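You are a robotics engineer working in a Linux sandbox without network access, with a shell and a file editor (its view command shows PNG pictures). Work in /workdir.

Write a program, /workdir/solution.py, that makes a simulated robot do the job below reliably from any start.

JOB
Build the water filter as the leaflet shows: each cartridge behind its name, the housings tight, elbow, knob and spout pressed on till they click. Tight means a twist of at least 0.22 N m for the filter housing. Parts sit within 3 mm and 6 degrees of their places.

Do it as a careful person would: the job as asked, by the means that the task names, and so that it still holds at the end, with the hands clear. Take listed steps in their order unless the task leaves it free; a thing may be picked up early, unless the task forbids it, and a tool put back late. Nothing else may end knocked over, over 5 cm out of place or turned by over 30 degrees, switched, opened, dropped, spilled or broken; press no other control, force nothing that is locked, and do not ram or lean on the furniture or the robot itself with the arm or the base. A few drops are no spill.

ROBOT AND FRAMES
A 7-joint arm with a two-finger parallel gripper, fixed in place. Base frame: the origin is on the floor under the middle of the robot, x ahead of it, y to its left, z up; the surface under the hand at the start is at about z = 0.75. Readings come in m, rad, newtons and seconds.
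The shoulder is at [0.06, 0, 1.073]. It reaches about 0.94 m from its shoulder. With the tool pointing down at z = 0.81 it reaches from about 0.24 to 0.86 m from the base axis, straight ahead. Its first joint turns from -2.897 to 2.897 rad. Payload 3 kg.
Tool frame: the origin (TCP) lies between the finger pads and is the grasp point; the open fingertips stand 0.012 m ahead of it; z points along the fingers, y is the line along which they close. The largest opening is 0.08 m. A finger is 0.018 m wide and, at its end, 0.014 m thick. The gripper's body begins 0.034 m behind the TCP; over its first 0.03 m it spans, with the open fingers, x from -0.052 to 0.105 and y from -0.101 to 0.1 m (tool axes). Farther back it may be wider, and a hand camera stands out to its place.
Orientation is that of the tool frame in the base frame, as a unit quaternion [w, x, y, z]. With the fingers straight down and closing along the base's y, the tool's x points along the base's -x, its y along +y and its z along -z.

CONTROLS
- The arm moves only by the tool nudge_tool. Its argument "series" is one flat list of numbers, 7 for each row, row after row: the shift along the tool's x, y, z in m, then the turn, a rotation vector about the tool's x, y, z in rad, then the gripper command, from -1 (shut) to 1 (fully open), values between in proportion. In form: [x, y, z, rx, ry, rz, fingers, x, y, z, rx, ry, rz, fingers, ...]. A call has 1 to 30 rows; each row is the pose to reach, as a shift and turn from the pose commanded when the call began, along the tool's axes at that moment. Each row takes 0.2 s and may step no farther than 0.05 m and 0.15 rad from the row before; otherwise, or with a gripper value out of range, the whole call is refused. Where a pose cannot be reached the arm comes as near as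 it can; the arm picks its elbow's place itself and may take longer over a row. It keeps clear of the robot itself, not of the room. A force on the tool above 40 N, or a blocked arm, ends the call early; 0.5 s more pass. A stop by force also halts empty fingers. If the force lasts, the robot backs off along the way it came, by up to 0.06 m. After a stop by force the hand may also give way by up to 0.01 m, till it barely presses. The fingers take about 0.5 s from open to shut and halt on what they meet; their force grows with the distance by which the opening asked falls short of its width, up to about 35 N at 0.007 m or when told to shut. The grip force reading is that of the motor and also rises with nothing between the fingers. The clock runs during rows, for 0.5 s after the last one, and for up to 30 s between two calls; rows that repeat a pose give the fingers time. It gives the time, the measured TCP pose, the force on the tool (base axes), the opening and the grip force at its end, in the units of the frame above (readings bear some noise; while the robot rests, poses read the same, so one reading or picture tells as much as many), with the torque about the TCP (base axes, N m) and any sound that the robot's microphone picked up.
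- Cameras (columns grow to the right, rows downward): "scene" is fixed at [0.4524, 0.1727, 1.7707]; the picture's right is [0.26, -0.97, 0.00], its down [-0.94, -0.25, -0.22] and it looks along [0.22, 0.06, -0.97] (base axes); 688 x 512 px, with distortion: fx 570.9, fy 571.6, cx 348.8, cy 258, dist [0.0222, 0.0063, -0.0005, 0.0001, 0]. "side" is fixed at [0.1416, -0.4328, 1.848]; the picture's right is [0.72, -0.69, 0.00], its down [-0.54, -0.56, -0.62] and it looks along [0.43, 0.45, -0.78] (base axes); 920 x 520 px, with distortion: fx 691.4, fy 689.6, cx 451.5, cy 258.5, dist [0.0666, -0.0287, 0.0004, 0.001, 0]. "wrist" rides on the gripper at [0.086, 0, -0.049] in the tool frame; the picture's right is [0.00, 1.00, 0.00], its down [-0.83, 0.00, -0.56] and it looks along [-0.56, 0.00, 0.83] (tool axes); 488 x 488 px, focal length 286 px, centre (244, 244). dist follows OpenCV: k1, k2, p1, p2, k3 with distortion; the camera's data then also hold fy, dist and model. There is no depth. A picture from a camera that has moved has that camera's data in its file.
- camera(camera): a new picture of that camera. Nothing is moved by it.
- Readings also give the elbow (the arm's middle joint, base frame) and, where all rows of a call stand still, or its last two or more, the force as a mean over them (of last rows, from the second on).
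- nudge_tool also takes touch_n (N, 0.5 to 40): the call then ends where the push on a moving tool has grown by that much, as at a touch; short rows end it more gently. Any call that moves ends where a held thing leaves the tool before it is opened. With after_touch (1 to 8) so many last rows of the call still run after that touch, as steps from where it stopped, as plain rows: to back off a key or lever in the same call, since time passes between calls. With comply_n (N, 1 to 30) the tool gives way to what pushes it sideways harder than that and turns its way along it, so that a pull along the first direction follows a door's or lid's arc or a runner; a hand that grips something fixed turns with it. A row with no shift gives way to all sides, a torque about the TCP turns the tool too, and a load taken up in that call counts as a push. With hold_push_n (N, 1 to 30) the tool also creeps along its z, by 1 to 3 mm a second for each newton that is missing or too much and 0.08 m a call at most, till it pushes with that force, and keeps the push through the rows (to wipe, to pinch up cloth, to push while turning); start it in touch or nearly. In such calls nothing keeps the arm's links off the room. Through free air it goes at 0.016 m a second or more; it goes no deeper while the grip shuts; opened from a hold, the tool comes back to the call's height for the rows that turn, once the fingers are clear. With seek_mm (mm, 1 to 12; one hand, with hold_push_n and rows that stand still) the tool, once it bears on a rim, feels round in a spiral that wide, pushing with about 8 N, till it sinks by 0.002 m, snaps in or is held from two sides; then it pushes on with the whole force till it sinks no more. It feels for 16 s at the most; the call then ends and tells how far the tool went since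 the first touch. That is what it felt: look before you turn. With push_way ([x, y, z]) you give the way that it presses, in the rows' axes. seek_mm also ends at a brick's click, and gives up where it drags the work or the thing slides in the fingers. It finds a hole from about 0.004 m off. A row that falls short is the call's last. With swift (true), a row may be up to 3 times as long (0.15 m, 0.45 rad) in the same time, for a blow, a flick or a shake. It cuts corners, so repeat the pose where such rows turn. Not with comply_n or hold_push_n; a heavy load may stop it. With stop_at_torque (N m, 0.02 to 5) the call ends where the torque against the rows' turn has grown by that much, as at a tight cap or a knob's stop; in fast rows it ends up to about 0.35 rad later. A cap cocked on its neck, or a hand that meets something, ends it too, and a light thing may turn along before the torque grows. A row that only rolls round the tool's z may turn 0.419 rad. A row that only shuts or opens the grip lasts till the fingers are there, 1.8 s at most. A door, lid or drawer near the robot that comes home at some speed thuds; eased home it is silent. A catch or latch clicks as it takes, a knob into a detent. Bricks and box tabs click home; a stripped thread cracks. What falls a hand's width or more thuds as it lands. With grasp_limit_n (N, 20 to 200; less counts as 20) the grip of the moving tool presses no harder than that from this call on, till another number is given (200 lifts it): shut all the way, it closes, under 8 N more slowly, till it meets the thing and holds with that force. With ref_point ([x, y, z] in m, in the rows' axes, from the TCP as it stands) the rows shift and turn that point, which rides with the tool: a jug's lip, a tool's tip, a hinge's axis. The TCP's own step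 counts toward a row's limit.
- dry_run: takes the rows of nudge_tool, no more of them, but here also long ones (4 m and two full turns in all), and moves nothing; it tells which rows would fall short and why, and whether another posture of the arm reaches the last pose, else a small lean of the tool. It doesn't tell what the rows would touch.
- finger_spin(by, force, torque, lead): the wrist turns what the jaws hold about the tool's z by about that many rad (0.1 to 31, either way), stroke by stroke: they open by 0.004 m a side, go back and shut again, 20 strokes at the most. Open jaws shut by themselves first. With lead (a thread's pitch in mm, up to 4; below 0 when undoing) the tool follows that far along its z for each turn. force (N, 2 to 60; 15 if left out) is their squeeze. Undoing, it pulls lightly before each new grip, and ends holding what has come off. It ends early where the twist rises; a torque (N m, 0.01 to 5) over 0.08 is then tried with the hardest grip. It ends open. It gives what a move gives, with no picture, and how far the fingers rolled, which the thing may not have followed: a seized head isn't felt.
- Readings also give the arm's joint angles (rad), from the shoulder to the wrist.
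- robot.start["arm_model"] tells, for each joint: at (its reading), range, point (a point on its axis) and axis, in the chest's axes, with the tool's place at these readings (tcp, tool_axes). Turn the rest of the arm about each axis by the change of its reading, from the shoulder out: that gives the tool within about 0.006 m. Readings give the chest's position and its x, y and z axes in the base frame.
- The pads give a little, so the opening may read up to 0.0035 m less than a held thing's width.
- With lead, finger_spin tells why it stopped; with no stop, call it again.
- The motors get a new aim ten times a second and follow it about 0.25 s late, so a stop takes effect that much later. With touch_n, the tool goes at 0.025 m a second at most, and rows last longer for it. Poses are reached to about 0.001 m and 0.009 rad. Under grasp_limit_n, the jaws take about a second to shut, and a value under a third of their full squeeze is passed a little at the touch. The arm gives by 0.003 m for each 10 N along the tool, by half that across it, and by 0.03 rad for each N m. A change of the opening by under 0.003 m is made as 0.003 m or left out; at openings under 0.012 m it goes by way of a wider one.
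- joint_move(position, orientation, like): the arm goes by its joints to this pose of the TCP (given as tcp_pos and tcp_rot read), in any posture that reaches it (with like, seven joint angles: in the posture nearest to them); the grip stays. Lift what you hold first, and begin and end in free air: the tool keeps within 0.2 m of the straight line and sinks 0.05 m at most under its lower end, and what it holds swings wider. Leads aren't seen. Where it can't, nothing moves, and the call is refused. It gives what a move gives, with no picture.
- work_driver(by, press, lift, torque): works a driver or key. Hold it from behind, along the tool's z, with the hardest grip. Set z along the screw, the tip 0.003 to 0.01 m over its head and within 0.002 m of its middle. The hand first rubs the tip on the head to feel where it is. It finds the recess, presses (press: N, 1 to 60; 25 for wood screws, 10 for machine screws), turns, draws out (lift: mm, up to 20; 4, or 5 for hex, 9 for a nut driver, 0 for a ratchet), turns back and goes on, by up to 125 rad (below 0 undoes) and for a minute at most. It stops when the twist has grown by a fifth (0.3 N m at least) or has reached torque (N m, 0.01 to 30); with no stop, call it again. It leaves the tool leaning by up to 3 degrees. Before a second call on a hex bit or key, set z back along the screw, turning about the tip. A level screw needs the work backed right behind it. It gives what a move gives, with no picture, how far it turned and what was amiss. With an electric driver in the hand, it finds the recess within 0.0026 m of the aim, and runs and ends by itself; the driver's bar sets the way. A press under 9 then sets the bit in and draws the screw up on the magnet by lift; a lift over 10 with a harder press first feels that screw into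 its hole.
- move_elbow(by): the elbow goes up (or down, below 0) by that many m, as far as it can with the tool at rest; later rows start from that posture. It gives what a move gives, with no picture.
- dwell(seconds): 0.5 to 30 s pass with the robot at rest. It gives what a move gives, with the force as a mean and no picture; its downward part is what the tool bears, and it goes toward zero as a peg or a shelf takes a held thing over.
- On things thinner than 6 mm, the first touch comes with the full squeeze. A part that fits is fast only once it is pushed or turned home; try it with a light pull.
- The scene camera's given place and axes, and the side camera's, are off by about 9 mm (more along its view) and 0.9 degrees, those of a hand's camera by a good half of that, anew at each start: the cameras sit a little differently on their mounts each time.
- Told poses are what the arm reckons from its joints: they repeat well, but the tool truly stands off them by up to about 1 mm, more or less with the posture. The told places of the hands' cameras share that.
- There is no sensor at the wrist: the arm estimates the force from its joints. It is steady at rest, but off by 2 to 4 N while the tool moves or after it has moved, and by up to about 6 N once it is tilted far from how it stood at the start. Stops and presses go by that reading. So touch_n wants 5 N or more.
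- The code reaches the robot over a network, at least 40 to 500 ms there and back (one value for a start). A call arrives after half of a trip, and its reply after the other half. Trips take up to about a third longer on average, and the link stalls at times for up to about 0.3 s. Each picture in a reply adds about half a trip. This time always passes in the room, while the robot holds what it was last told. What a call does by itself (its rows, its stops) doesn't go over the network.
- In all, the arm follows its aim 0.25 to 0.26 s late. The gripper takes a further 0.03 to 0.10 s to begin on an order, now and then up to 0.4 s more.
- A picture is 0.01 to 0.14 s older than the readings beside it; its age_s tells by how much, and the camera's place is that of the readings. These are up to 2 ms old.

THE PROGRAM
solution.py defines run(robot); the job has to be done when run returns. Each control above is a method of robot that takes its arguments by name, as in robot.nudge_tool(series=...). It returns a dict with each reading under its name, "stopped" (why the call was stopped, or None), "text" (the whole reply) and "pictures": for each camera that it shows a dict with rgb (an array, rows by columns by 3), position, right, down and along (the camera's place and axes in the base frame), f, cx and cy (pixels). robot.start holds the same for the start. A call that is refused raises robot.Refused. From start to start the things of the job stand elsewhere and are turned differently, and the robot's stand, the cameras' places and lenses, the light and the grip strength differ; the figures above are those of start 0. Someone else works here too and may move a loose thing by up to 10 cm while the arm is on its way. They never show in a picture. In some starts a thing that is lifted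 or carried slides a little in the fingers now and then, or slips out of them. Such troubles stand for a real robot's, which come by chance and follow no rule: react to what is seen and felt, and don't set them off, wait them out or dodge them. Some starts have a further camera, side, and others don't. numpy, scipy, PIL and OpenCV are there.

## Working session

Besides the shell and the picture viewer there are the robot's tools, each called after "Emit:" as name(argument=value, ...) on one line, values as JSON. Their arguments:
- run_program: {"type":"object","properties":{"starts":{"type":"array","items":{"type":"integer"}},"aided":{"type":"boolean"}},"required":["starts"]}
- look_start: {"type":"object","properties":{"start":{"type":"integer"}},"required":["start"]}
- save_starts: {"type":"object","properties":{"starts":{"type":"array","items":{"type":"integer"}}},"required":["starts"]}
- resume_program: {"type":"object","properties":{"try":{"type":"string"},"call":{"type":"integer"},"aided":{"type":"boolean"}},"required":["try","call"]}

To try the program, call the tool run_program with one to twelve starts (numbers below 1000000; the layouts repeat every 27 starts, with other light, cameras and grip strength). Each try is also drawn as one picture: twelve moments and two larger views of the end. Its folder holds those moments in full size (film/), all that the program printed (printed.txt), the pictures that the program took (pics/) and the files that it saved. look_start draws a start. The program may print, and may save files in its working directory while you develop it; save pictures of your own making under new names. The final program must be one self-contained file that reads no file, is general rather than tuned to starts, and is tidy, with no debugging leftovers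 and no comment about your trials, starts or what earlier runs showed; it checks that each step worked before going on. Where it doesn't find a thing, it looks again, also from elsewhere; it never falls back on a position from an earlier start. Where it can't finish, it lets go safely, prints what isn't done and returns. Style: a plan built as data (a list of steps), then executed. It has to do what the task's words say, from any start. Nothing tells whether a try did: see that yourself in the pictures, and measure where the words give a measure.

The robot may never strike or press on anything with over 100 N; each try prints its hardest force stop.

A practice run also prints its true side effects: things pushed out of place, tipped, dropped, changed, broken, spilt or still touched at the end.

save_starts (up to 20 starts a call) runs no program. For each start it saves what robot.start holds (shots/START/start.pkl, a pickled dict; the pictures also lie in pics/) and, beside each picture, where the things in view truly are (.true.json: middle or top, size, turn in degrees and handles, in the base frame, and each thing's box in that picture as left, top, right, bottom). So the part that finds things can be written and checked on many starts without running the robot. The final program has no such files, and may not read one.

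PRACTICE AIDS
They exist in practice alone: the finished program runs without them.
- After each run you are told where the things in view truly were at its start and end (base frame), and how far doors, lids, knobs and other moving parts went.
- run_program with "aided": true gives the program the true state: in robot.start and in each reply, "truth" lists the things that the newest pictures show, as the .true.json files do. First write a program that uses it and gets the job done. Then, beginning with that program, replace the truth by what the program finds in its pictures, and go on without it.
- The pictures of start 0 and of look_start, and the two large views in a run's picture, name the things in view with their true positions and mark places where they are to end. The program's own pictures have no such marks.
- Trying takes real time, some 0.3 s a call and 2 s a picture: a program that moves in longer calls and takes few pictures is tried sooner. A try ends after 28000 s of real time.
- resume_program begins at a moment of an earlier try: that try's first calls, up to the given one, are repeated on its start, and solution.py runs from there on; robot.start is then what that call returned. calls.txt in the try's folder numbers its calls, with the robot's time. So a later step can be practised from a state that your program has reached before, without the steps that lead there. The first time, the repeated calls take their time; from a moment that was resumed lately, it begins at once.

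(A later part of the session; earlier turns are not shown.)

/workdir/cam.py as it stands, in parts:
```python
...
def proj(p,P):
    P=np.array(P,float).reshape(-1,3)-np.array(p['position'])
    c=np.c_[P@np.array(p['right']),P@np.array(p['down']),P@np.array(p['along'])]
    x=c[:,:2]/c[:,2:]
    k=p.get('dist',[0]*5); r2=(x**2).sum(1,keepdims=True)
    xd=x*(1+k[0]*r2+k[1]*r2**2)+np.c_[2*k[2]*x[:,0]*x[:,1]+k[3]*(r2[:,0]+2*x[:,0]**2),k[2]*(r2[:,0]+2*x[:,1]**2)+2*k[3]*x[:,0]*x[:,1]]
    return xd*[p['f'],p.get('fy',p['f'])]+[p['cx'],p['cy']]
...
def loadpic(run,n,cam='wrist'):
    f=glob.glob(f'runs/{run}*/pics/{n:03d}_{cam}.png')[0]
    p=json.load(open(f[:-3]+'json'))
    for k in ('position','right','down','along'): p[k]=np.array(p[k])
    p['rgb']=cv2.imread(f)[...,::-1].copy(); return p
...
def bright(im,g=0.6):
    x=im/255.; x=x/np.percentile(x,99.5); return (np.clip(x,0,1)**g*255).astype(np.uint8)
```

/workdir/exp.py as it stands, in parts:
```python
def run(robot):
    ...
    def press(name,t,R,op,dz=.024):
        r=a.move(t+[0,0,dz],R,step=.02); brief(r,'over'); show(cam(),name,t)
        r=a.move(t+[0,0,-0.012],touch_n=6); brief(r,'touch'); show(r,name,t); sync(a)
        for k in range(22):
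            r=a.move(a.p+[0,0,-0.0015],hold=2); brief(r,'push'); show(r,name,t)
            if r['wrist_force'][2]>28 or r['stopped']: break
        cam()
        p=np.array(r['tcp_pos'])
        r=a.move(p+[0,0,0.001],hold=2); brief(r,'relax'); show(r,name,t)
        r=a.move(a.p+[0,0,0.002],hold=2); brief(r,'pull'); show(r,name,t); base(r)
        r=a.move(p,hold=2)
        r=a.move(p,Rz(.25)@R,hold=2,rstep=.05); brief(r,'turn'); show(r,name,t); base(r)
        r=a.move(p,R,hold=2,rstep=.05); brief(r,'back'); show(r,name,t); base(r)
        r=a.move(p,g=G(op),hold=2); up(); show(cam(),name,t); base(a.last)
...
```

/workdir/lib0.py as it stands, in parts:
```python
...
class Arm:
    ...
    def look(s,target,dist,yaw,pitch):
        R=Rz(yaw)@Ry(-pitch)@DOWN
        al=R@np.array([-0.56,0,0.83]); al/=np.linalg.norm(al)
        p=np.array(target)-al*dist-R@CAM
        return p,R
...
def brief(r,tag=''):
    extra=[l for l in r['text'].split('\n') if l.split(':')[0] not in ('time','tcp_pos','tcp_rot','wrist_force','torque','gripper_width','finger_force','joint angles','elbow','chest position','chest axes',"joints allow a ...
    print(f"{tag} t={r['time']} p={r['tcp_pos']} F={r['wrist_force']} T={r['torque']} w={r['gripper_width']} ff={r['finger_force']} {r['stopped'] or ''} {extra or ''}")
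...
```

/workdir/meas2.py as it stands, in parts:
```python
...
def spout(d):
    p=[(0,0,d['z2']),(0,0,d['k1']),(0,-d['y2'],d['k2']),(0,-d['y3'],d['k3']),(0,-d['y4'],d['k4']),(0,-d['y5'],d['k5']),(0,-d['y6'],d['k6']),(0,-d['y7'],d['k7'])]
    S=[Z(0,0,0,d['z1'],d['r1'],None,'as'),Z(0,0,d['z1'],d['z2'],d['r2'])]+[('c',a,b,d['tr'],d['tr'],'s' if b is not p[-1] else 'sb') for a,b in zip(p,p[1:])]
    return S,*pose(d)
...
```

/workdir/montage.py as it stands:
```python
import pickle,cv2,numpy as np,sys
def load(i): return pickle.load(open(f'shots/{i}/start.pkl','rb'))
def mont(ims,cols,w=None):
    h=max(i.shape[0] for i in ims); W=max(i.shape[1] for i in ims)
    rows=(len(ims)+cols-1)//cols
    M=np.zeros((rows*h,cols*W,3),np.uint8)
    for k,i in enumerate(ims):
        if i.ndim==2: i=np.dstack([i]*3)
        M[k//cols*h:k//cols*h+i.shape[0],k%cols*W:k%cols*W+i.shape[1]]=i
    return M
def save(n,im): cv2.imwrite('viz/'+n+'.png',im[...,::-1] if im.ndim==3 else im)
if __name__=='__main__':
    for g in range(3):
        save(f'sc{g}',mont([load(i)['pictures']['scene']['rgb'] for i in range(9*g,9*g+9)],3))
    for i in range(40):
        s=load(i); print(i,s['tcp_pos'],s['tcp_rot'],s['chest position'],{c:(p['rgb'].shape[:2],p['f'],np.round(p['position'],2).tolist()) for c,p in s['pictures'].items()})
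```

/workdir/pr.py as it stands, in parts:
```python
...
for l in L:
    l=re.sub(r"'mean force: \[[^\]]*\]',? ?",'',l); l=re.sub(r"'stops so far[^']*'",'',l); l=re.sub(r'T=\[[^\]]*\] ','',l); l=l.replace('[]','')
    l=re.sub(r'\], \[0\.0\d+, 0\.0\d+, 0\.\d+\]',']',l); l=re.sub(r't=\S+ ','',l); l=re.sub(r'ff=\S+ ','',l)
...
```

View /workdir/viz/m.png

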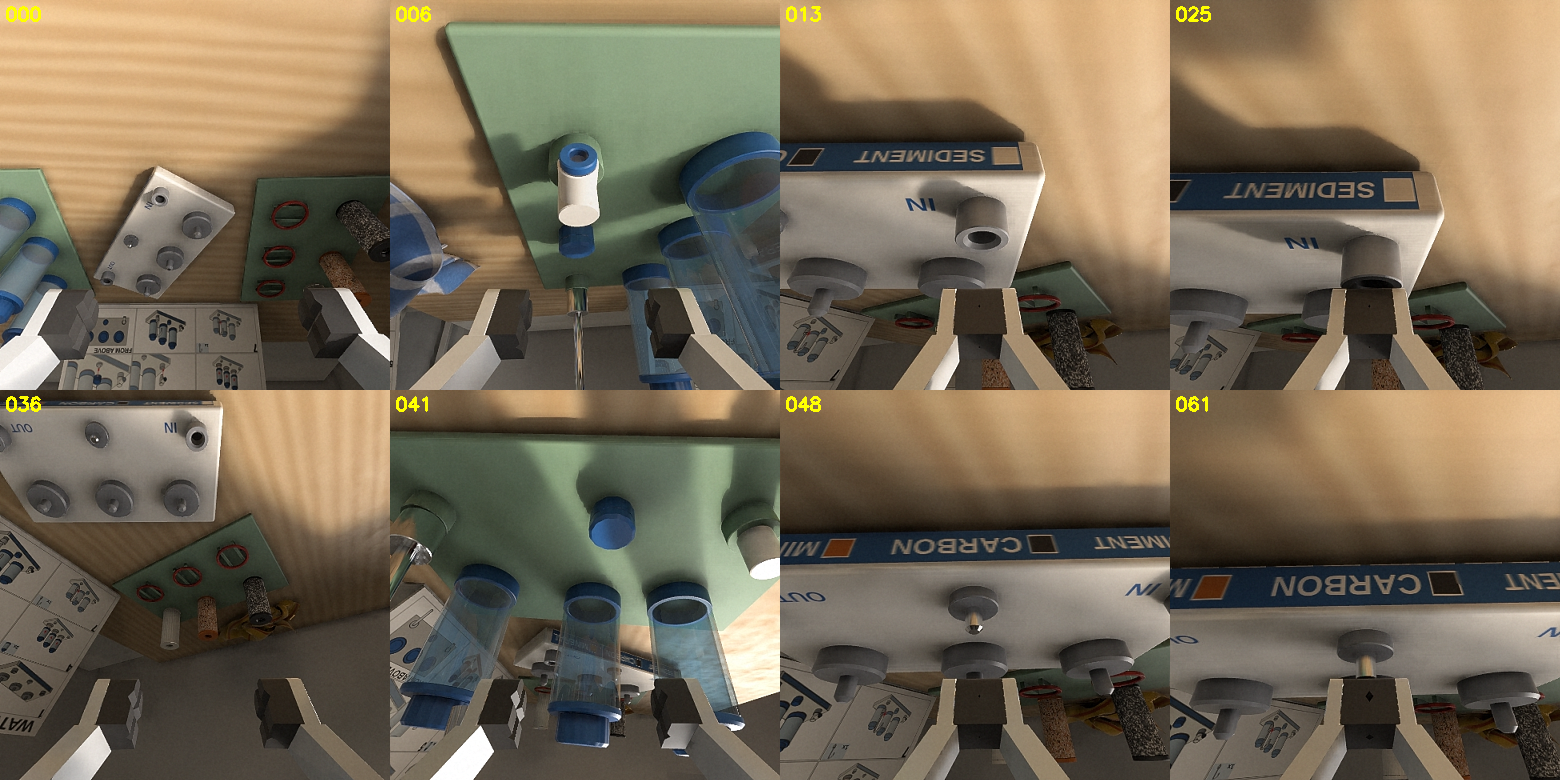

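```bash
mkdir -p /workdir/src; cd /workdir/src; cat > a_frames.py <<'EOF'
"""Builds the water filter: rings, cartridges, housings, elbow, knob and spout.

Things are found by fitting their shapes to pictures of the wrist camera. Every grip, view and
path is chosen against a height map of what was seen. PLAN, at the end, lists the steps.
"""
from dataclasses import dataclass
from typing import Callable, NamedTuple

import cv2
import numpy as np
from scipy import ndimage
from scipy.spatial.transform import Rotation

MM = 0.001
DEG = np.pi / 180
TABLE = 0.75
X, Y, Z = np.eye(3)


class Mishap(Exception):
    """Something did not go as planned; the step is tried again from a fresh look."""


# ---------------------------------------------------------------------------------------------
# Poses (4 x 4 matrices)
# ---------------------------------------------------------------------------------------------

def pose_of(at=(0, 0, 0), turn=(0, 0, 0)):
    """A pose from a place and a rotation vector."""
    pose = np.eye(4)
    pose[:3, :3] = Rotation.from_rotvec(turn).as_matrix()
    pose[:3, 3] = at
    return pose


def turned(axis, angle):
    return pose_of(turn=np.multiply(axis, angle))


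def shifted(pose, by):
    return pose_of(at=by) @ pose


def placed(pose, points):
    """Points taken through a pose, or through each of a stack of poses."""
    return np.asarray(points) @ np.swapaxes(pose[..., :3, :3], -1, -2) + pose[..., None, :3, 3]


def turn_of(pose):
    return Rotation.from_matrix(pose[..., :3, :3]).as_rotvec()


def between(first, second):
    """The second pose as seen from the first."""
    return np.linalg.inv(first) @ second


def unit(vectors):
    return vectors / (np.linalg.norm(vectors, axis=-1, keepdims=True) + 1e-12)


def length(vectors):
    return np.linalg.norm(vectors, axis=-1)


def wrapped(angle):
    return (angle + np.pi) % (2 * np.pi) - np.pi


def heading(angle):
    return np.array([np.cos(angle), np.sin(angle), 0.0])


def spread(low, high, spacing):
    """Evenly spaced values that include both ends."""
    return np.linspace(low, high, int(np.ceil(abs(high - low) / spacing - 1e-9)) + 1)


def lattice(*axes):
    return np.stack(np.meshgrid(*axes, indexing="ij"), -1).reshape(-1, len(axes))


def circle(axis, count):
    """Unit vectors all round an axis."""
    first = unit(np.cross(axis, X if abs(axis[0]) < 0.9 else Y))
    angles = (np.arange(count)[:, None] + 0.5) * 2 * np.pi / count
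    return np.cos(angles) * first + np.sin(angles) * np.cross(axis, first)


SPINS = np.array([turned(Z, angle) for angle in np.arange(0, 360, 15) * DEG])
DOWNWARD = turned(Y, np.pi)
EOF
cat > c_arm.py <<'EOF'


# ---------------------------------------------------------------------------------------------
# Room to move: the hand's outline and a height map of the table
# ---------------------------------------------------------------------------------------------

def box_points(x, y, z, spacing):
    """Points on the faces of a box whose sides are given as ranges in mm."""
    points = lattice(*(spread(*side, spacing) for side in (x, y, z)))
    on_face = (points == points.min(0)).any(1) | (points == points.max(0)).any(1)
    return points[on_face] * MM


FINGER = np.vstack([box_points((-9, 9), (0, 14), (0, 12), 4),
                    box_points((-9, 9), (0, 18), (-12, 0), 6),
                    box_points((-10, 10), (0, 27), (-34, -16), 7)])
FINGERS = np.vstack([FINGER, FINGER * [1, -1, 1]])
FINGER_SIDE = np.repeat([1.0, -1.0], len(FINGER))
HAND = np.vstack([box_points((-21, 21), (-102, 102), (-44, -34), 10),
                  box_points((-32, 32), (-104, 104), (-100, -50), 11),
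                  box_points((-52, -25), (-18, 18), (-90, -39), 9),
                  box_points((72, 105), (-20, 20), (-85, -39), 9),
                  box_points((32, 72), (-14, 14), (-100, -60), 14),
                  box_points((-45, 45), (-85, 45), (-165, -100), 18)])
LINK_BALL = 0.056 * np.vstack([[-Z], circle(Z, 12), unit(circle(Z, 10) - 0.8 * Z)])


def finger_points(tools, openings):
    """The fingers' outline for a stack of tool poses, each with its own opening."""
    apart = np.reshape(openings, (-1, 1, 1)) / 2 * FINGER_SIDE[:, None]
    return placed(tools, FINGERS) + apart * tools[:, None, :3, 1]


class Relief:
    """The highest point of things over each cell of the table, widened by several margins."""

    CELL = 2 * MM
    MARGINS = np.array([2, 4, 8, 14, 22]) * MM

    def __init__(self, points, floor=TABLE):
        self.corner = points[:, :2].min(0) - 0.03
        size = ((points[:, :2].max(0) + 0.03 - self.corner) / self.CELL).astype(int) + 1
        self.height = np.full(size, floor, np.float32)
        np.maximum.at(self.height, self.cells(points), points[:, 2])
        widths = 2 * np.round(self.MARGINS / self.CELL).astype(int) + 1
        self.widened = np.stack([
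            cv2.dilate(self.height, cv2.getStructuringElement(cv2.MORPH_ELLIPSE, (width, width)))
            for width in widths])

    def cells(self, points):
        index = ((points[..., :2] - self.corner) / self.CELL).astype(np.int32)
        return tuple(np.clip(index[..., k], 0, self.height.shape[k] - 1) for k in (0, 1))

    def gap(self, points):
        """The least distance from each set of points to the relief; below zero if inside it."""
        cells, heights = self.cells(points), points[..., 2].astype(np.float32)
        above = np.stack([(heights - layer[cells]).min(-1) for layer in self.widened], -1)
        gap = np.hypot(np.r_[0, self.MARGINS[:-1]], np.maximum(above, 0)).min(-1)
        return np.where(above[..., 0] < 0, above[..., 0], np.minimum(gap, self.MARGINS[-1]))

    def lift_to_clear(self, points):
        """How far the points have to rise to pass over everything with the widest margin."""
        return float((self.widened[-1][self.cells(points)] - points[..., 2]).max()
                     + self.MARGINS[-1])


# ---------------------------------------------------------------------------------------------
# The arm
# ---------------------------------------------------------------------------------------------

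class Linkage:
    """The arm's kinematics, with the third joint kept straight."""

    REACH = 0.712
    EASY_REACH = 0.67

    def __init__(self, start):
        model = start["arm_model"]
        chest, tool = np.eye(4), np.eye(4)
        chest[:3] = np.c_[np.transpose(start["chest axes"]), start["chest position"]]
        tool[:3] = np.c_[np.transpose(model["tool_axes"]), model["tcp"]]
        self.tool = chest @ tool
        self.rest, self.limits = np.array(model["at"]), np.array(model["range"])
        self.points = placed(chest, model["point"])
        self.axes = unit(np.array(model["axis"]) @ chest[:3, :3].T)
        self.shoulder = self.points[1]
        wrist = placed(np.linalg.inv(self.tool), self.points[5:6])[0]
        self.wrist_back, self.wrist_aside = -wrist[2], length(wrist[:2])

    def azimuth(self, places):
        return np.arctan2(places[..., 1] - self.shoulder[1], places[..., 0] - self.shoulder[0])

    def radius(self, places):
        return length((places - self.shoulder)[..., :2])

    def stretch(self, tools):
        """About how far the wrist is from the shoulder at these tool poses."""
        along = tools[..., :3, 2]
        home = self.shoulder - tools[..., :3, 3] + self.wrist_back * along
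        aside = unit(home - (home * along).sum(-1, keepdims=True) * along)
        return length(home - self.wrist_aside * aside)

    def forward(self, joints):
        """Tool poses, and each joint's point and axis, for a stack of joint angles."""
        frame = np.tile(np.eye(4), (len(joints), 1, 1))
        link = frame.copy()
        points, axes = [], []
        for point, axis, angle in zip(self.points, self.axes, (joints - self.rest).T):
            points.append(frame[:, :3, :3] @ point + frame[:, :3, 3])
            axes.append(frame[:, :3, :3] @ axis)
            link[:, :3, :3] = Rotation.from_rotvec(angle[:, None] * axis).as_matrix()
            link[:, :3, 3] = point - link[:, :3, :3] @ point
            frame = frame @ link
        return frame @ self.tool, np.stack(points, 1), np.stack(axes, 1)

    def solve(self, tools):
        """Joint angles for tool poses, their least margin to a limit, and the forearm's outline."""
        joints = np.tile([0, 0.5, 0, 1.6, 0, 1.0, 0], (len(tools), 1))
        joints[:, 0] = self.azimuth(tools[:, :3, 3])
        joints[:, 6] = joints[:, 0] - lean_and_spin(tools)[1]
        for _ in range(20):
            now, points, axes = self.forward(joints)
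            error = np.c_[4 * (tools - now)[:, :3, 3], turn_of(tools @ np.swapaxes(now, 1, 2)
                                                                * (np.arange(4) < 3)
                                                                if False else
                                                                tools @ np.linalg.inv(now))]
            slopes = np.concatenate([4 * np.cross(axes, now[:, None, :3, 3] - points), axes], 2)
            slopes[:, 2] = 0
            normal = slopes @ np.swapaxes(slopes, 1, 2) + 0.003 * np.eye(7)
            joints += np.clip(np.linalg.solve(normal, slopes @ error[..., None])[..., 0], -0.4, 0.4)
            joints[:, 3] = np.maximum(joints[:, 3], 0.55)
        middle = self.limits[6].mean()
        joints[:, 6] = middle + wrapped(joints[:, 6] - middle)
        margin = np.minimum(joints - self.limits[:, 0], self.limits[:, 1] - joints).min(1)
        margin[length(error) > 0.01] = -1
        elbow, wrist, across = points[:, 3], points[:, 5], axes[:, 5]
        behind = tools[:, :3, 3] - self.wrist_back * tools[:, :3, 2]
        balls = [behind, (behind + wrist) / 2, wrist - 0.025 * across, wrist + 0.075 * across]
        balls += [wrist + share * (elbow - wrist) + aside * across
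                  for share, aside in ((0.15, 0.06), (0.3, 0.04), (0.5, 0.0))]
        outline = np.stack(balls, 1)[:, :, None] + LINK_BALL
        return joints, margin, outline.reshape(len(tools), -1, 3)


def lean_and_spin(tools):
    """Splits tool poses into a lean (a level rotation vector) and a spin about the vertical."""
    x, y, z, w = Rotation.from_matrix((tools @ DOWNWARD)[..., :3, :3]).as_quat().T
    spin = 2 * np.arctan2(z, w)
    lean = Rotation.from_quat(np.transpose([x, y, z, w])) * Rotation.from_rotvec(
        -np.multiply.outer(spin, Z))
    return lean.as_rotvec(), spin


class Arm:
    """Moves the tool, and keeps the newest readings."""

    def __init__(self, robot):
        self.robot = robot
        self.linkage = Linkage(robot.start)
        self.opening = robot.start["gripper_width"]
        self.note(robot.start)

    def note(self, reading):
        self.reading = reading
        self.pose = pose_of(reading["tcp_pos"],
                            Rotation.from_quat(np.roll(reading["tcp_rot"], -1)).as_rotvec())
        self.width = reading["gripper_width"]
        self.force = np.array(reading.get("mean force", reading["wrist_force"]))
        return reading["stopped"]

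    def follow(self, poses, **options):
        """Runs through the poses, one row each. Returns why it was stopped, if it was."""
        grip = float(np.clip(self.opening / 0.04 - 1, -1, 1))
        origin, poses = self.pose, list(poses)
        while poses:
            rows, last = [], origin
            while poses and len(rows) < 30 and (not rows or length(rows[-1][3:6]) < 2.2):
                last = poses.pop(0)
                step = between(origin, last)
                rows.append(np.r_[step[:3, 3], turn_of(step), grip])
            series = np.concatenate(rows).tolist()
            stopped = self.note(self.robot.nudge_tool(series=series, **options))
            if stopped:
                return stopped
            origin = last
        return None

    @staticmethod
    def line(first, last, stride):
        """Rows from one pose straight to another."""
        way, turn = (last - first)[:3, 3], turn_of(between(first, last))
        count = max(1, int(np.ceil(max(length(way) / stride, length(turn) / 0.1))))
        return [shifted(first, share * way) @ pose_of(turn=share * turn)
                for share in np.arange(1, count + 1) / count]

    def move(self, goal, stride=0.015, **options):
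        return self.follow(self.line(self.pose, goal, stride), **options)

    def move_freely(self, goal, stride=0.015):
        """A straight move through free air that ends right at the goal."""
        self.expect_free(self.move(goal, stride))
        self.settle(goal)

    def settle(self, goal):
        if length((goal - self.pose)[:3, 3]) > 0.6 * MM:
            self.expect_free(self.move(goal))

    @staticmethod
    def expect_free(stopped):
        if stopped:
            raise Mishap(f"a move was cut short ({stopped})")

    def set_fingers(self, opening):
        """Opens or shuts the fingers and waits for them; 0 shuts with full force."""
        self.opening = opening
        self.follow([self.pose] * 3)

    def within_reach(self, tool):
        """The pose, drawn toward the shoulder as far as the arm's length demands."""
        while self.linkage.stretch(tool) > Linkage.REACH:
            tool = shifted(tool, -2 * MM * heading(self.linkage.azimuth(tool[:3, 3])))
        return tool

    def travel(self, goal, relief, load=np.empty((0, 3))):
        """Goes up, across and down to the goal, with a load (tool frame) clear of the relief."""
        linkage, ends = self.linkage, np.array([self.pose, goal])
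        leans, spins = lean_and_spin(ends)
        azimuths, radii = linkage.azimuth(ends[:, :3, 3]), linkage.radius(ends[:, :3, 3])
        roll = linkage.solve(ends[1:])[0][0, 6] - self.reading["joint angles"][6]
        expected = azimuths[1] - azimuths[0] - roll
        spins[1] = spins[0] + expected + wrapped(spins[1] - spins[0] - expected)
        first, last = np.c_[azimuths, radii, leans, spins]
        change = last - first
        count = max(np.hypot(change[0] * radii.max(), change[1]) / 0.04,
                    (length(change[2:5]) + abs(change[5])) / 0.1)
        level = ends[:, 2, 3].max()
        across = np.array([
            pose_of(np.r_[linkage.shoulder[:2], level] + way[1] * heading(way[0]), way[2:5])
            @ turned(Z, way[5]) @ DOWNWARD
            for way in np.linspace(first, last, int(count) + 2)])
        for _ in range(2):
            across = np.array([self.within_reach(tool) for tool in across])
            outline = np.concatenate([placed(across, np.vstack([HAND, load])),
                                      finger_points(across, max(self.width, self.opening)),
                                      linkage.solve(across)[2]], 1)
            across[:, 2, 3] += max(relief.lift_to_clear(outline), 0)
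        across = [self.within_reach(tool) for tool in across]
        rows = self.upright_line(self.pose, across[0]) + across[:1]
        for before, after in zip(across, across[1:]):
            rows += self.line(before, after, 0.045)
        rows += across[-1:] * 2 + self.upright_line(goal, across[-1])[-2::-1] + [goal] * 2
        self.expect_free(self.follow(rows))
        self.settle(goal)

    def upright_line(self, low, high):
        """Rows from a low pose to one above it, which stay plumb as long as the reach allows."""
        rows = [low]
        for rise in spread(0, high[2, 3] - low[2, 3], 0.025)[1:]:
            rows += self.line(rows[-1], self.within_reach(shifted(low, rise * Z)), 0.03)
        return rows[1:] + self.line(rows[-1], high, 0.03)
EOF
python3 - <<'EOF'
import re
s=open('/workdir/src/c_arm.py').read()
a=s.index("            error = np.c_[4 * (tools - now)"); b=s.index("            slopes = np.concatenate")
s=s[:a]+"            error = np.c_[4 * (tools - now)[:, :3, 3], turn_of(tools @ np.linalg.inv(now))]\n"+s[b:]
open('/workdir/src/c_arm.py','w').write(s)
EOF
cd /workdir; cat > t1.py <<'EOF'
exec(open('src/a_frames.py').read()+open('src/c_arm.py').read())
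from montage import load
import time
s=load(1); L=Linkage(s)
print(len(HAND),len(FINGERS),L.wrist_back,L.wrist_aside)
tools=np.array([pose_of((r,0.1,0.8),(0,-l*DEG,0))@turned(Z,y*DEG)@DOWNWARD for r in (0.5,0.8,0.85,0.9) for l in (-30,0,30,60) for y in (0,)])
t=time.time(); q,m,o=L.solve(tools); print(time.time()-t)
np.set_printoptions(precision=2,suppress=True,linewidth=150)
print(np.c_[tools[:,0,3],lean_and_spin(tools)[0][:,1]/DEG,q,m,L.stretch(tools)*10,o[:,:,2].min(1)])
t=time.time(); q,m,o=L.solve(np.tile(tools,(100,1,1))); print(time.time()-t)
print(L.solve(L.tool[None])[0], s['joint angles'])
EOF
python3 t1.py
```

```text
1234 416 0.2069866685962647 0.08800782782247377
0.008545637130737305
[[  0.5   30.     0.19   0.47   0.     2.16   0.11   1.03   0.11   0.88   4.79   0.92]
 [  0.5   -0.     0.22   0.3    0.     2.54   0.     0.3    0.22   0.49   3.69   0.95]
 [  0.5  -30.     0.36   0.45   0.     2.73   0.34  -0.56   0.03   0.01   3.06   0.88]
 [  0.5  -60.     0.39   0.86   0.     2.64   0.34  -1.39   0.14  -0.81   3.11   0.76]
 [  0.8   30.     0.11   1.86   0.     0.55   0.07   2.28   0.14  -1.     7.75   0.86]
 [  0.8   -0.     0.13   0.97   0.     1.27   0.     0.89   0.13   0.76   6.62   0.95]
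 [  0.8  -30.     0.09   0.86   0.     1.69  -0.54   0.08   0.62   0.66   5.84   0.87]
 [  0.8  -60.     0.21   1.05   0.     1.73   0.29  -0.7   -0.12  -0.12   5.76   0.77]
 [  0.85  30.     0.34   1.84   0.     0.94   2.62   3.9   -3.55  -1.     8.24   0.42]
 [  0.85  -0.     0.13   1.25   0.     0.76   0.     1.13   0.13   0.48   7.11   0.95]
 [  0.85 -30.     0.11   0.99   0.     1.46  -0.29   0.19   0.38   0.74   6.32   0.87]
 [  0.85 -60.     0.2    1.15   0.     1.49   0.33  -0.56  -0.18   0.01   6.22   0.77]
 [  0.9   30.     0.18   0.59   0.     2.15   2.19   0.55  -2.45  -1.     8.74   0.72]
 [  0.9   -0.     0.12   1.65   0.     0.55   0.     1.49   0.12  -1.     7.61   0.83]
 [  0.9  -30.     0.12   1.16   0.     1.12  -0.17   0.34   0.26   0.57   6.81   0.87]
 [  0.9  -60.     0.21   1.3    0.     1.16   0.48  -0.4   -0.34   0.18   6.68   0.77]]
0.21517395973205566
[[ 0.42 -0.38  0.    2.62  0.    0.9   0.42]] [0.377, -0.377, 0.044, 2.621, 0.021, 0.897, 0.403]
```

```bash
cd /workdir; python3 - <<'EOF'
from cam import *; from montage import *
import glob
print(sorted(glob.glob('runs/007*/pics/*wrist.png')))
ims=[]
for n,P in ((130,(.678,-.099,.768)),(118,(.678,-.099,.768)),(118,(.742,-.022,.82)),(100,(.357,-.545,.768)),(58,(.28,-.47,.767)),(76,(.45,-.63,.763))):
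    p=loadpic('007',n); u=proj(p,P)[0].astype(int); h=75 if n!=76 else 150
    im=cv2.getRectSubPix(p['rgb'],(2*h,2*h),(float(u[0]),float(u[1])))
    ims.append(cv2.resize(bright(im,.8),(520,520),interpolation=cv2.INTER_CUBIC))
save('m',mont(ims,3))
EOF
```

```text
['runs/007_start14/pics/000_wrist.png', 'runs/007_start14/pics/006_wrist.png', 'runs/007_start14/pics/012_wrist.png', 'runs/007_start14/pics/019_wrist.png', 'runs/007_start14/pics/026_wrist.png', 'runs/007_start14/pics/032_wrist.png', 'runs/007_start14/pics/039_wrist.png', 'runs/007_start14/pics/045_wrist.png', 'runs/007_start14/pics/051_wrist.png', 'runs/007_start14/pics/058_wrist.png', 'runs/007_start14/pics/060_wrist.png', 'runs/007_start14/pics/063_wrist.png', 'runs/007_start14/pics/069_wrist.png', 'runs/007_start14/pics/076_wrist.png', 'runs/007_start14/pics/082_wrist.png', 'runs/007_start14/pics/088_wrist.png', 'runs/007_start14/pics/094_wrist.png', 'runs/007_start14/pics/100_wrist.png', 'runs/007_start14/pics/106_wrist.png', 'runs/007_start14/pics/112_wrist.png', 'runs/007_start14/pics/118_wrist.png', 'runs/007_start14/pics/124_wrist.png', 'runs/007_start14/pics/130_wrist.png']
```

View /workdir/viz/m.png

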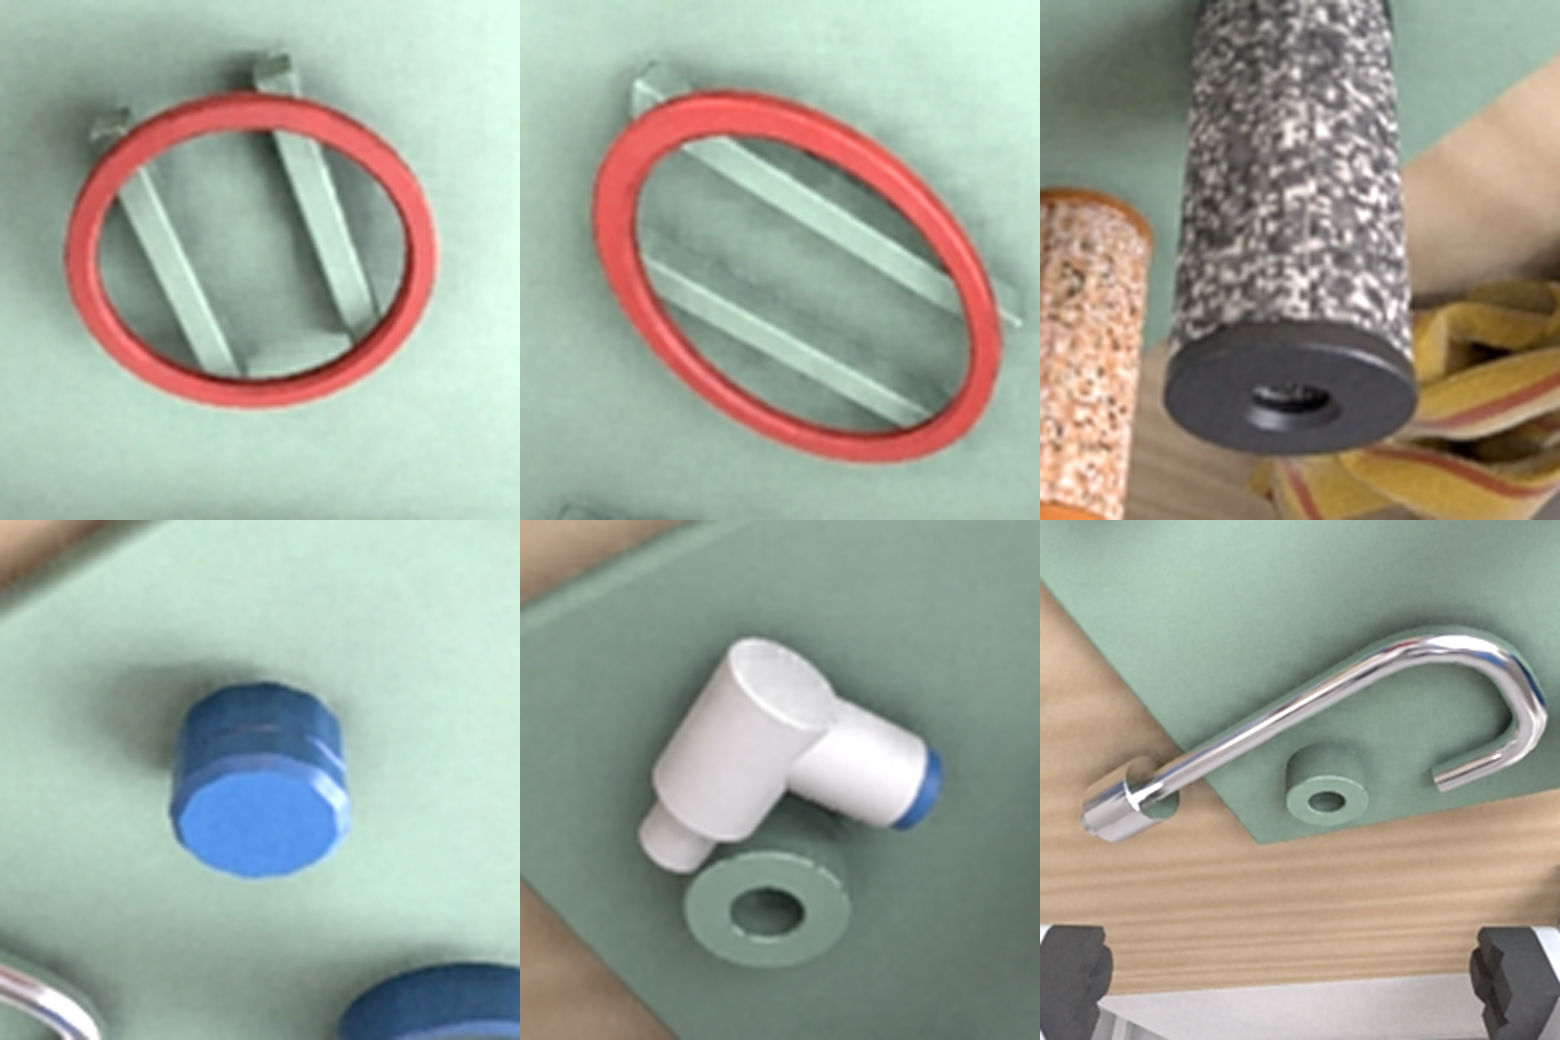

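```bash
cd /workdir/src; cat > b_parts.py <<'EOF'


# ---------------------------------------------------------------------------------------------
# The parts: shapes (given in mm), ways to rest and ways to be gripped
# ---------------------------------------------------------------------------------------------

class Cone(NamedTuple):
    """A cylinder or cone. `edges` names what shows: rims a and b, and the sides s."""
    a: tuple
    b: tuple
    radius_a: float
    radius_b: float
    colour: str = ""
    edges: str = "abs"
    opaque: bool = True
    bulky: bool = True


class Grip(NamedTuple):
    tool: np.ndarray
    width: float
    opening: float
    cost: float


def upright(bottom, top, radius, colour="", edges="abs", at=(0, 0), top_radius=None, **flags):
    return Cone((*at, bottom), (*at, top), radius, top_radius or radius, colour, edges, **flags)


def mark(height, radius, at=(0, 0)):
    """The rim of a hole."""
    return upright(height - 0.1, height, radius, edges="b", at=at, opaque=False, bulky=False)


def pipe(points, radius, colour, edges="s", **flags):
    return [Cone(a, b, radius, radius, colour, edges, **flags) for a, b in zip(points, points[1:])]


def rounded_edge(half_x, half_y, height, radius):
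    x, y, z = half_x - radius, half_y - radius, height - radius
    return pipe([(-x, -y, z), (x, -y, z), (x, y, z), (-x, y, z), (-x, -y, z)], radius, "")


class Shape:
    """Cones, perhaps on a slab (half length, half width, height, colour), sampled in metres."""

    def __init__(self, cones, slab=None):
        self.slab = None if slab is None else np.array(slab[:3]) * MM
        rims, sides, coats, skin, solids = [], [], [], [], []
        for cone in cones:
            a, b = np.array(cone.a) * MM, np.array(cone.b) * MM
            radii = np.array([cone.radius_a, cone.radius_b]) * MM
            axis, span = unit(b - a), length(b - a)
            for name, centre, radius in zip("ab", (a, b), radii):
                if name in cone.edges:
                    out = circle(axis, int(14 + radius / (1.2 * MM)))
                    rims.append(np.c_[centre + radius * out, np.cross(axis, out)])
            if "s" in cone.edges:
                count = int(np.clip(span / (3 * MM), 1, 10 + span / (16 * MM)))
                sides += [np.r_[a + share * (b - a), axis, np.interp(share, (0, 1), radii)]
                          for share in (np.arange(count) + 0.5) / count]
            if cone.colour:
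                coats += [(cone.colour, point) for point in self.surface(a, b, radii, 6 * MM, 0.7)]
            if cone.bulky:
                skin.append(self.surface(a, b, radii, 1.3 * MM, 0.0))
            if cone.opaque:
                solids.append(np.r_[a, axis, span, radii.min()])
        if slab is not None:
            x, y, z = self.slab
            skin.append(lattice(spread(-x, x, 1.4 * MM), spread(-y, y, 1.4 * MM), [z]))
            across = np.linspace(-0.93, 0.93, 9)
            coats += [(slab[3], point) for point in lattice(across * x, across * y, [z])]
        self.rims, self.sides = np.vstack(rims or [np.empty((0, 6))]), np.reshape(sides, (-1, 7))
        self.solids = np.reshape(solids, (-1, 8))
        self.skin = np.vstack(skin)
        self.coat = np.array([point for _, point in coats])
        self.coat_colour = np.array([colour for colour, _ in coats])
        self.middle = (self.skin.min(0) + self.skin.max(0)) / 2
        self.size = length(self.skin - self.middle).max()
        self.outline = self.skin[::max(1, len(self.skin) // 300)]

    @staticmethod
    def surface(a, b, radii, spacing, lid_from):
        """Points on a cone's wall and on its lids."""
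        axis = unit(b - a)
        count = max(1, int(np.ceil(length(b - a) / spacing)))
        hoops = [(a + share * (b - a), np.interp(share, (0, 1), radii))
                 for share in ((np.arange(count) + 0.5) / count if lid_from else
                               np.linspace(0, 1, count + 1))]
        for centre, radius in zip((a, b), radii):
            hoops += [(centre, r) for r in ([lid_from * radius] if lid_from else
                                            np.arange(0, radius, spacing))]
        return np.vstack([centre + radius * circle(axis, int(3 + 2 * np.pi * radius / spacing))
                          for centre, radius in hoops])


def grips_at(point, closing, width, leans, cost=0.0, clearance=10, backs=(0,)):
    """Grips on a point (mm) with the fingers closing along an axis and leaning about it."""
    facing = turned(Z, np.arctan2(-closing[0], closing[1]))
    return [Grip(pose_of(np.array(point) * MM) @ facing @ turned(Y, lean * DEG) @ DOWNWARD
                 @ pose_of(-back * MM * Z), width * MM, min(width + 2 * clearance, 80) * MM,
                 cost + 0.12 * back)
            for lean in leans for back in backs]


def both_ways(point, closing, *args, **options):
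    """The same grips with the camera on either side."""
    return grips_at(point, closing, *args, **options) + grips_at(point, -closing, *args, **options)


@dataclass
class Kind:
    """`rests` are the poses in which it stays on a level ground at height zero, upright first."""
    shape: Shape
    rests: tuple = (np.eye(4),)
    grips: tuple = ()
    round: bool = False


def lying(radius):
    return pose_of(radius * MM * Z, 90 * DEG * Y)


BOSSES = [(-88, 28), (0, 28), (88, 28)]
INLET, VALVE, OUTLET = (-108, -46), (0, -46), (108, -46)
PLATE_TOP, BOSS_TOP, SOCKET_TOP = 28, 42, 44
LEANS = range(-60, 61, 10)
STEEP_LEANS = [*range(-65, -24, 5), *range(25, 66, 5)]

BASE = Kind(
    Shape(rounded_edge(135, 70, PLATE_TOP, 3)
          + [cone for at in BOSSES for cone in (
              upright(PLATE_TOP, 39.7, 23.8, "grey", at=at),
              upright(39.7, BOSS_TOP, 23.8, "", "b", at, 21.9),
              upright(BOSS_TOP, 55, 6, "", "s", at, bulky=False),
              upright(55, 58, 6, "", "b", at, 3, bulky=False))]
          + [cone for at in (INLET, OUTLET) for cone in (
              upright(PLATE_TOP, SOCKET_TOP, 11.7, "grey", at=at), mark(SOCKET_TOP, 8.2, at))]
          + [upright(PLATE_TOP, 33.3, 12, "grey", at=VALVE),
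             upright(33.3, 45, 4, "", "s", VALVE)],
          slab=(135, 70, PLATE_TOP, "white")),
    grips=both_ways((0, 28, 42.5), Y, 47.6, (-20, 0, 20)) + both_ways((0, 28, 42.5), X, 47.6, (0,),
                                                                      clearance=4))

BOARD = Kind(Shape(rounded_edge(160, 105, 8, 1), slab=(160, 105, 8, "green")))
HOLDER = Kind(Shape([upright(0, 16, 14.4, "green"), mark(16, 6.5)]), round=True)

RING = Kind(
    Shape([upright(0.4, 3.6, radius, edges="ab", opaque=False, bulky=False) for radius in (29, 24.8)]
          + pipe([(*26.9 * heading(angle)[:2], 2) for angle in spread(0, 2 * np.pi, 0.4)],
                 2.05, "red", "")),
    grips=[Grip(pose_of((0, 27 * MM, tips * MM)) @ turned(X, -roll * DEG) @ turned(Z, side)
                @ DOWNWARD @ pose_of(-12 * MM * Z), 4.4 * MM, 16 * MM, cost + 0.1 * roll)
           for tips, cost in ((-0.3, 0.0), (0.8, 1.0)) for roll in (0, 4, 8, 12)
           for side in (0, np.pi)],
    round=True)


def cartridge(colour, body_colour):
    return Kind(
        Shape([upright(0, 5, 20.8, colour), upright(5, 85, 19.8, body_colour, "s"),
               upright(85, 90, 20.8, colour), mark(90, 8.5), mark(0, 8.5)]),
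        rests=(np.eye(4), lying(20.8)), round=True,
        grips=grips_at((0, 0, 72), Y, 40, LEANS, clearance=12, backs=(0, 4)))


HOUSING = Kind(
    Shape([upright(0, 14.5, 29.2, "blue"), upright(14.5, 104, 28, "", "s", opaque=False),
           upright(104, 110, 28.4, "blue"), upright(110, 126, 20, "blue", "as"),
           upright(126, 128, 20, "blue", "b", top_radius=18)]),
    rests=(np.eye(4), lying(29)), round=True,
    grips=grips_at((0, 0, 125.5), Y, 40, range(-20, 21, 10), backs=(0, 2.5))
    + grips_at((0, 0, 105), Y, 57, LEANS, cost=2.5))

KNOB = Kind(
    Shape([upright(0, 18, 14.8, "blue"), upright(18, 20, 14.8, "blue", "b", top_radius=12.8)]),
    rests=(np.eye(4), lying(14.6), pose_of(20 * MM * Z, np.pi * Y)), round=True,
    grips=grips_at((0, 0, 10), Y, 29.3, range(-150, 151, 10), clearance=8, backs=(4.5, 7, 9)))

ELBOW = Kind(
    Shape([upright(0, 1.8, 4.3, "", "a", top_radius=6), upright(1.8, 14, 6, "white", "s"),
           upright(14, 40, 9.5, "white"), Cone((0, -6, 32), (0, -26, 32), 8, 8, "white", "bs"),
           Cone((0, -26, 32), (0, -30, 32), 7, 7, "blue", "bs")]),
    rests=(np.eye(4), lying(9.5), pose_of(9.5 * MM * Z, -90 * DEG * Y),
           pose_of(40 * MM * Z, np.pi * Y)),
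    grips=both_ways((0, 0, 30), X, 19, LEANS, clearance=8, backs=(0, 3))
    + both_ways((0, -10.2, 32), Y, 39.5, STEEP_LEANS + [-150, -135, -120, 120, 135, 150],
                cost=1.0, clearance=7, backs=(5, 7, 9)))

SPOUT_BEND = ([(0, -30 + 30 * np.cos(a), 135 + 30 * np.sin(a)) for a in spread(0, np.pi / 2, 0.3)]
              + [(0, -42 - 19 * np.sin(a), 146 + 19 * np.cos(a)) for a in spread(0, np.pi / 2, 0.4)])
SPOUT = Kind(
    Shape([upright(0, 1.8, 4.3, "", "a", top_radius=6), upright(1.8, 14, 6, "chrome", "s"),
           upright(14, 40, 13, "chrome"), *pipe([(0, 0, 40), *SPOUT_BEND], 5, "chrome"),
           Cone(SPOUT_BEND[-1], (0, -61, 127), 5, 5, "chrome", "bs")]),
    rests=(np.eye(4), pose_of(14.5 * MM * Z, 93.5 * DEG * Y), pose_of(14.5 * MM * Z, -93.5 * DEG * Y)),
    grips=both_ways((0, -2, 144), X, 10, range(-40, 41, 10), clearance=9)
    + both_ways((0, 0, 27), Y, 26, STEEP_LEANS, cost=1.0, clearance=8, backs=(3, 6))
    + both_ways((0, 0, 118), Y, 10, STEEP_LEANS, cost=2.0, clearance=7, backs=(6, 9, 11)))
EOF
cd /workdir; cat > t1.py <<'EOF'
import time; t=time.time()
exec(''.join(open(f'src/{f}.py').read() for f in ('a_frames','b_parts','c_arm')))
print(time.time()-t)
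for n in 'BASE BOARD HOLDER RING HOUSING KNOB ELBOW SPOUT'.split():
    k=globals()[n]; s=k.shape; print(n,len(s.rims),len(s.sides),len(s.solids),len(s.skin),len(s.coat),len(k.grips),s.middle.round(4),round(s.size,3))
EOF
python3 t1.py
cat > exp.py <<'EOF'

import pickle
CAMERA = np.array([0.086, 0, -0.049]); CAMERA_AXIS = unit(np.array([-0.563, 0, 0.826]))
def aim(target, distance, spin, lean):
    tool = turned(Z, spin) @ turned(Y, lean) @ DOWNWARD
    return shifted(tool, target - tool[:3,:3] @ (CAMERA + distance * CAMERA_AXIS))
def run(robot):
    arm = Arm(robot); log=[]
    def snap(cam='wrist'):
        r = robot.camera(camera=cam); p=dict(r['pictures'][cam]); p['rgb']=cv2.imencode('.png',p['rgb'])[1]
        log.append(dict(cam=cam,pic=p,tool=arm.pose,width=arm.width,truth=r.get('truth')))
    p = robot.start['pictures']['scene']
    L = np.log(cv2.GaussianBlur(p['rgb'].astype(np.float32),(0,0),2)+8)
    g = (L[...,1]-L[...,0]>0.05)&(L[...,1]-L[...,2]>0.05)
    g = ndimage.binary_opening(g,iterations=3)
    v,u = np.nonzero(g); d = np.outer((u-p['cx'])/p['f'],p['right'])+np.outer((v-p['cy'])/p['f'],p['down'])+p['along']
    P = p['position']+d*((TABLE-p['position'][2])/d[:,2:])
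    az = arm.linkage.azimuth(P); lo,hi = np.percentile(az,[3,97]); print(lo/DEG,hi/DEG,len(az))
    blanket = Relief(np.array([[0,0,0.]]),floor=0.95)
    mid=(lo+hi)/2
    for a in np.linspace(lo+0.12,hi-0.12,5):
        r = 0.60/np.cos(a-mid)
        t = aim(np.r_[0.06,0,TABLE]+r*heading(a),0.36,mid+0.5*(a-mid),0.33)
        arm.travel(arm.within_reach(t),blanket); snap(); print(t[:3,3].round(3),arm.pose[:3,3],arm.reading['joint angles'],arm.linkage.solve(t[None])[0].round(2))
    b = [t for l in log for t in l['truth'] if t['name']=='filter base'][0]; c=np.array(b['centre'])
    for spin,lean,dist in ((-1.5,0.25,0.27),(0,0.0,0.33),(1.5,0.25,0.27),(2.9,0.5,0.27)):
        t = aim(c,dist,mid+spin,lean)
        arm.travel(arm.within_reach(t),blanket); snap(); print(t[:3,3].round(3),arm.pose[:3,3],arm.reading['joint angles'],arm.linkage.solve(t[None])[0].round(2))
    arm.travel(pose_of(np.r_[0.06,0,1.1]+0.3*heading(mid))@turned(Z,mid)@DOWNWARD,blanket); snap('scene')
    s=dict(robot.start); s['pictures']={'scene':dict(p,rgb=cv2.imencode('.png',p['rgb'])[1])}
    pickle.dump(dict(start=s,log=log),open('survey.pkl','wb'))
EOF
cat src/a_frames.py src/c_arm.py exp.py > solution.py
```

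```text
0.5594344139099121
BASE 522 123 20 51990 534 8 [0.     0.     0.0335] 0.152
BOARD 0 104 4 40452 81 0 [0.    0.    0.007] 0.191
HOLDER 71 5 1 1898 80 0 [0.    0.    0.008] 0.016
RING 144 0 16 2304 288 16 [0.    0.    0.002] 0.029
HOUSING 209 25 4 26347 383 23 [0.    0.    0.064] 0.07
KNOB 76 6 2 2960 140 93 [0.   0.   0.01] 0.018
ELBOW 98 19 5 3495 205 196 [ 0.     -0.0103  0.02  ] 0.028
SPOUT 83 57 16 8733 645 198 [ 0.     -0.0265  0.085 ] 0.09
```

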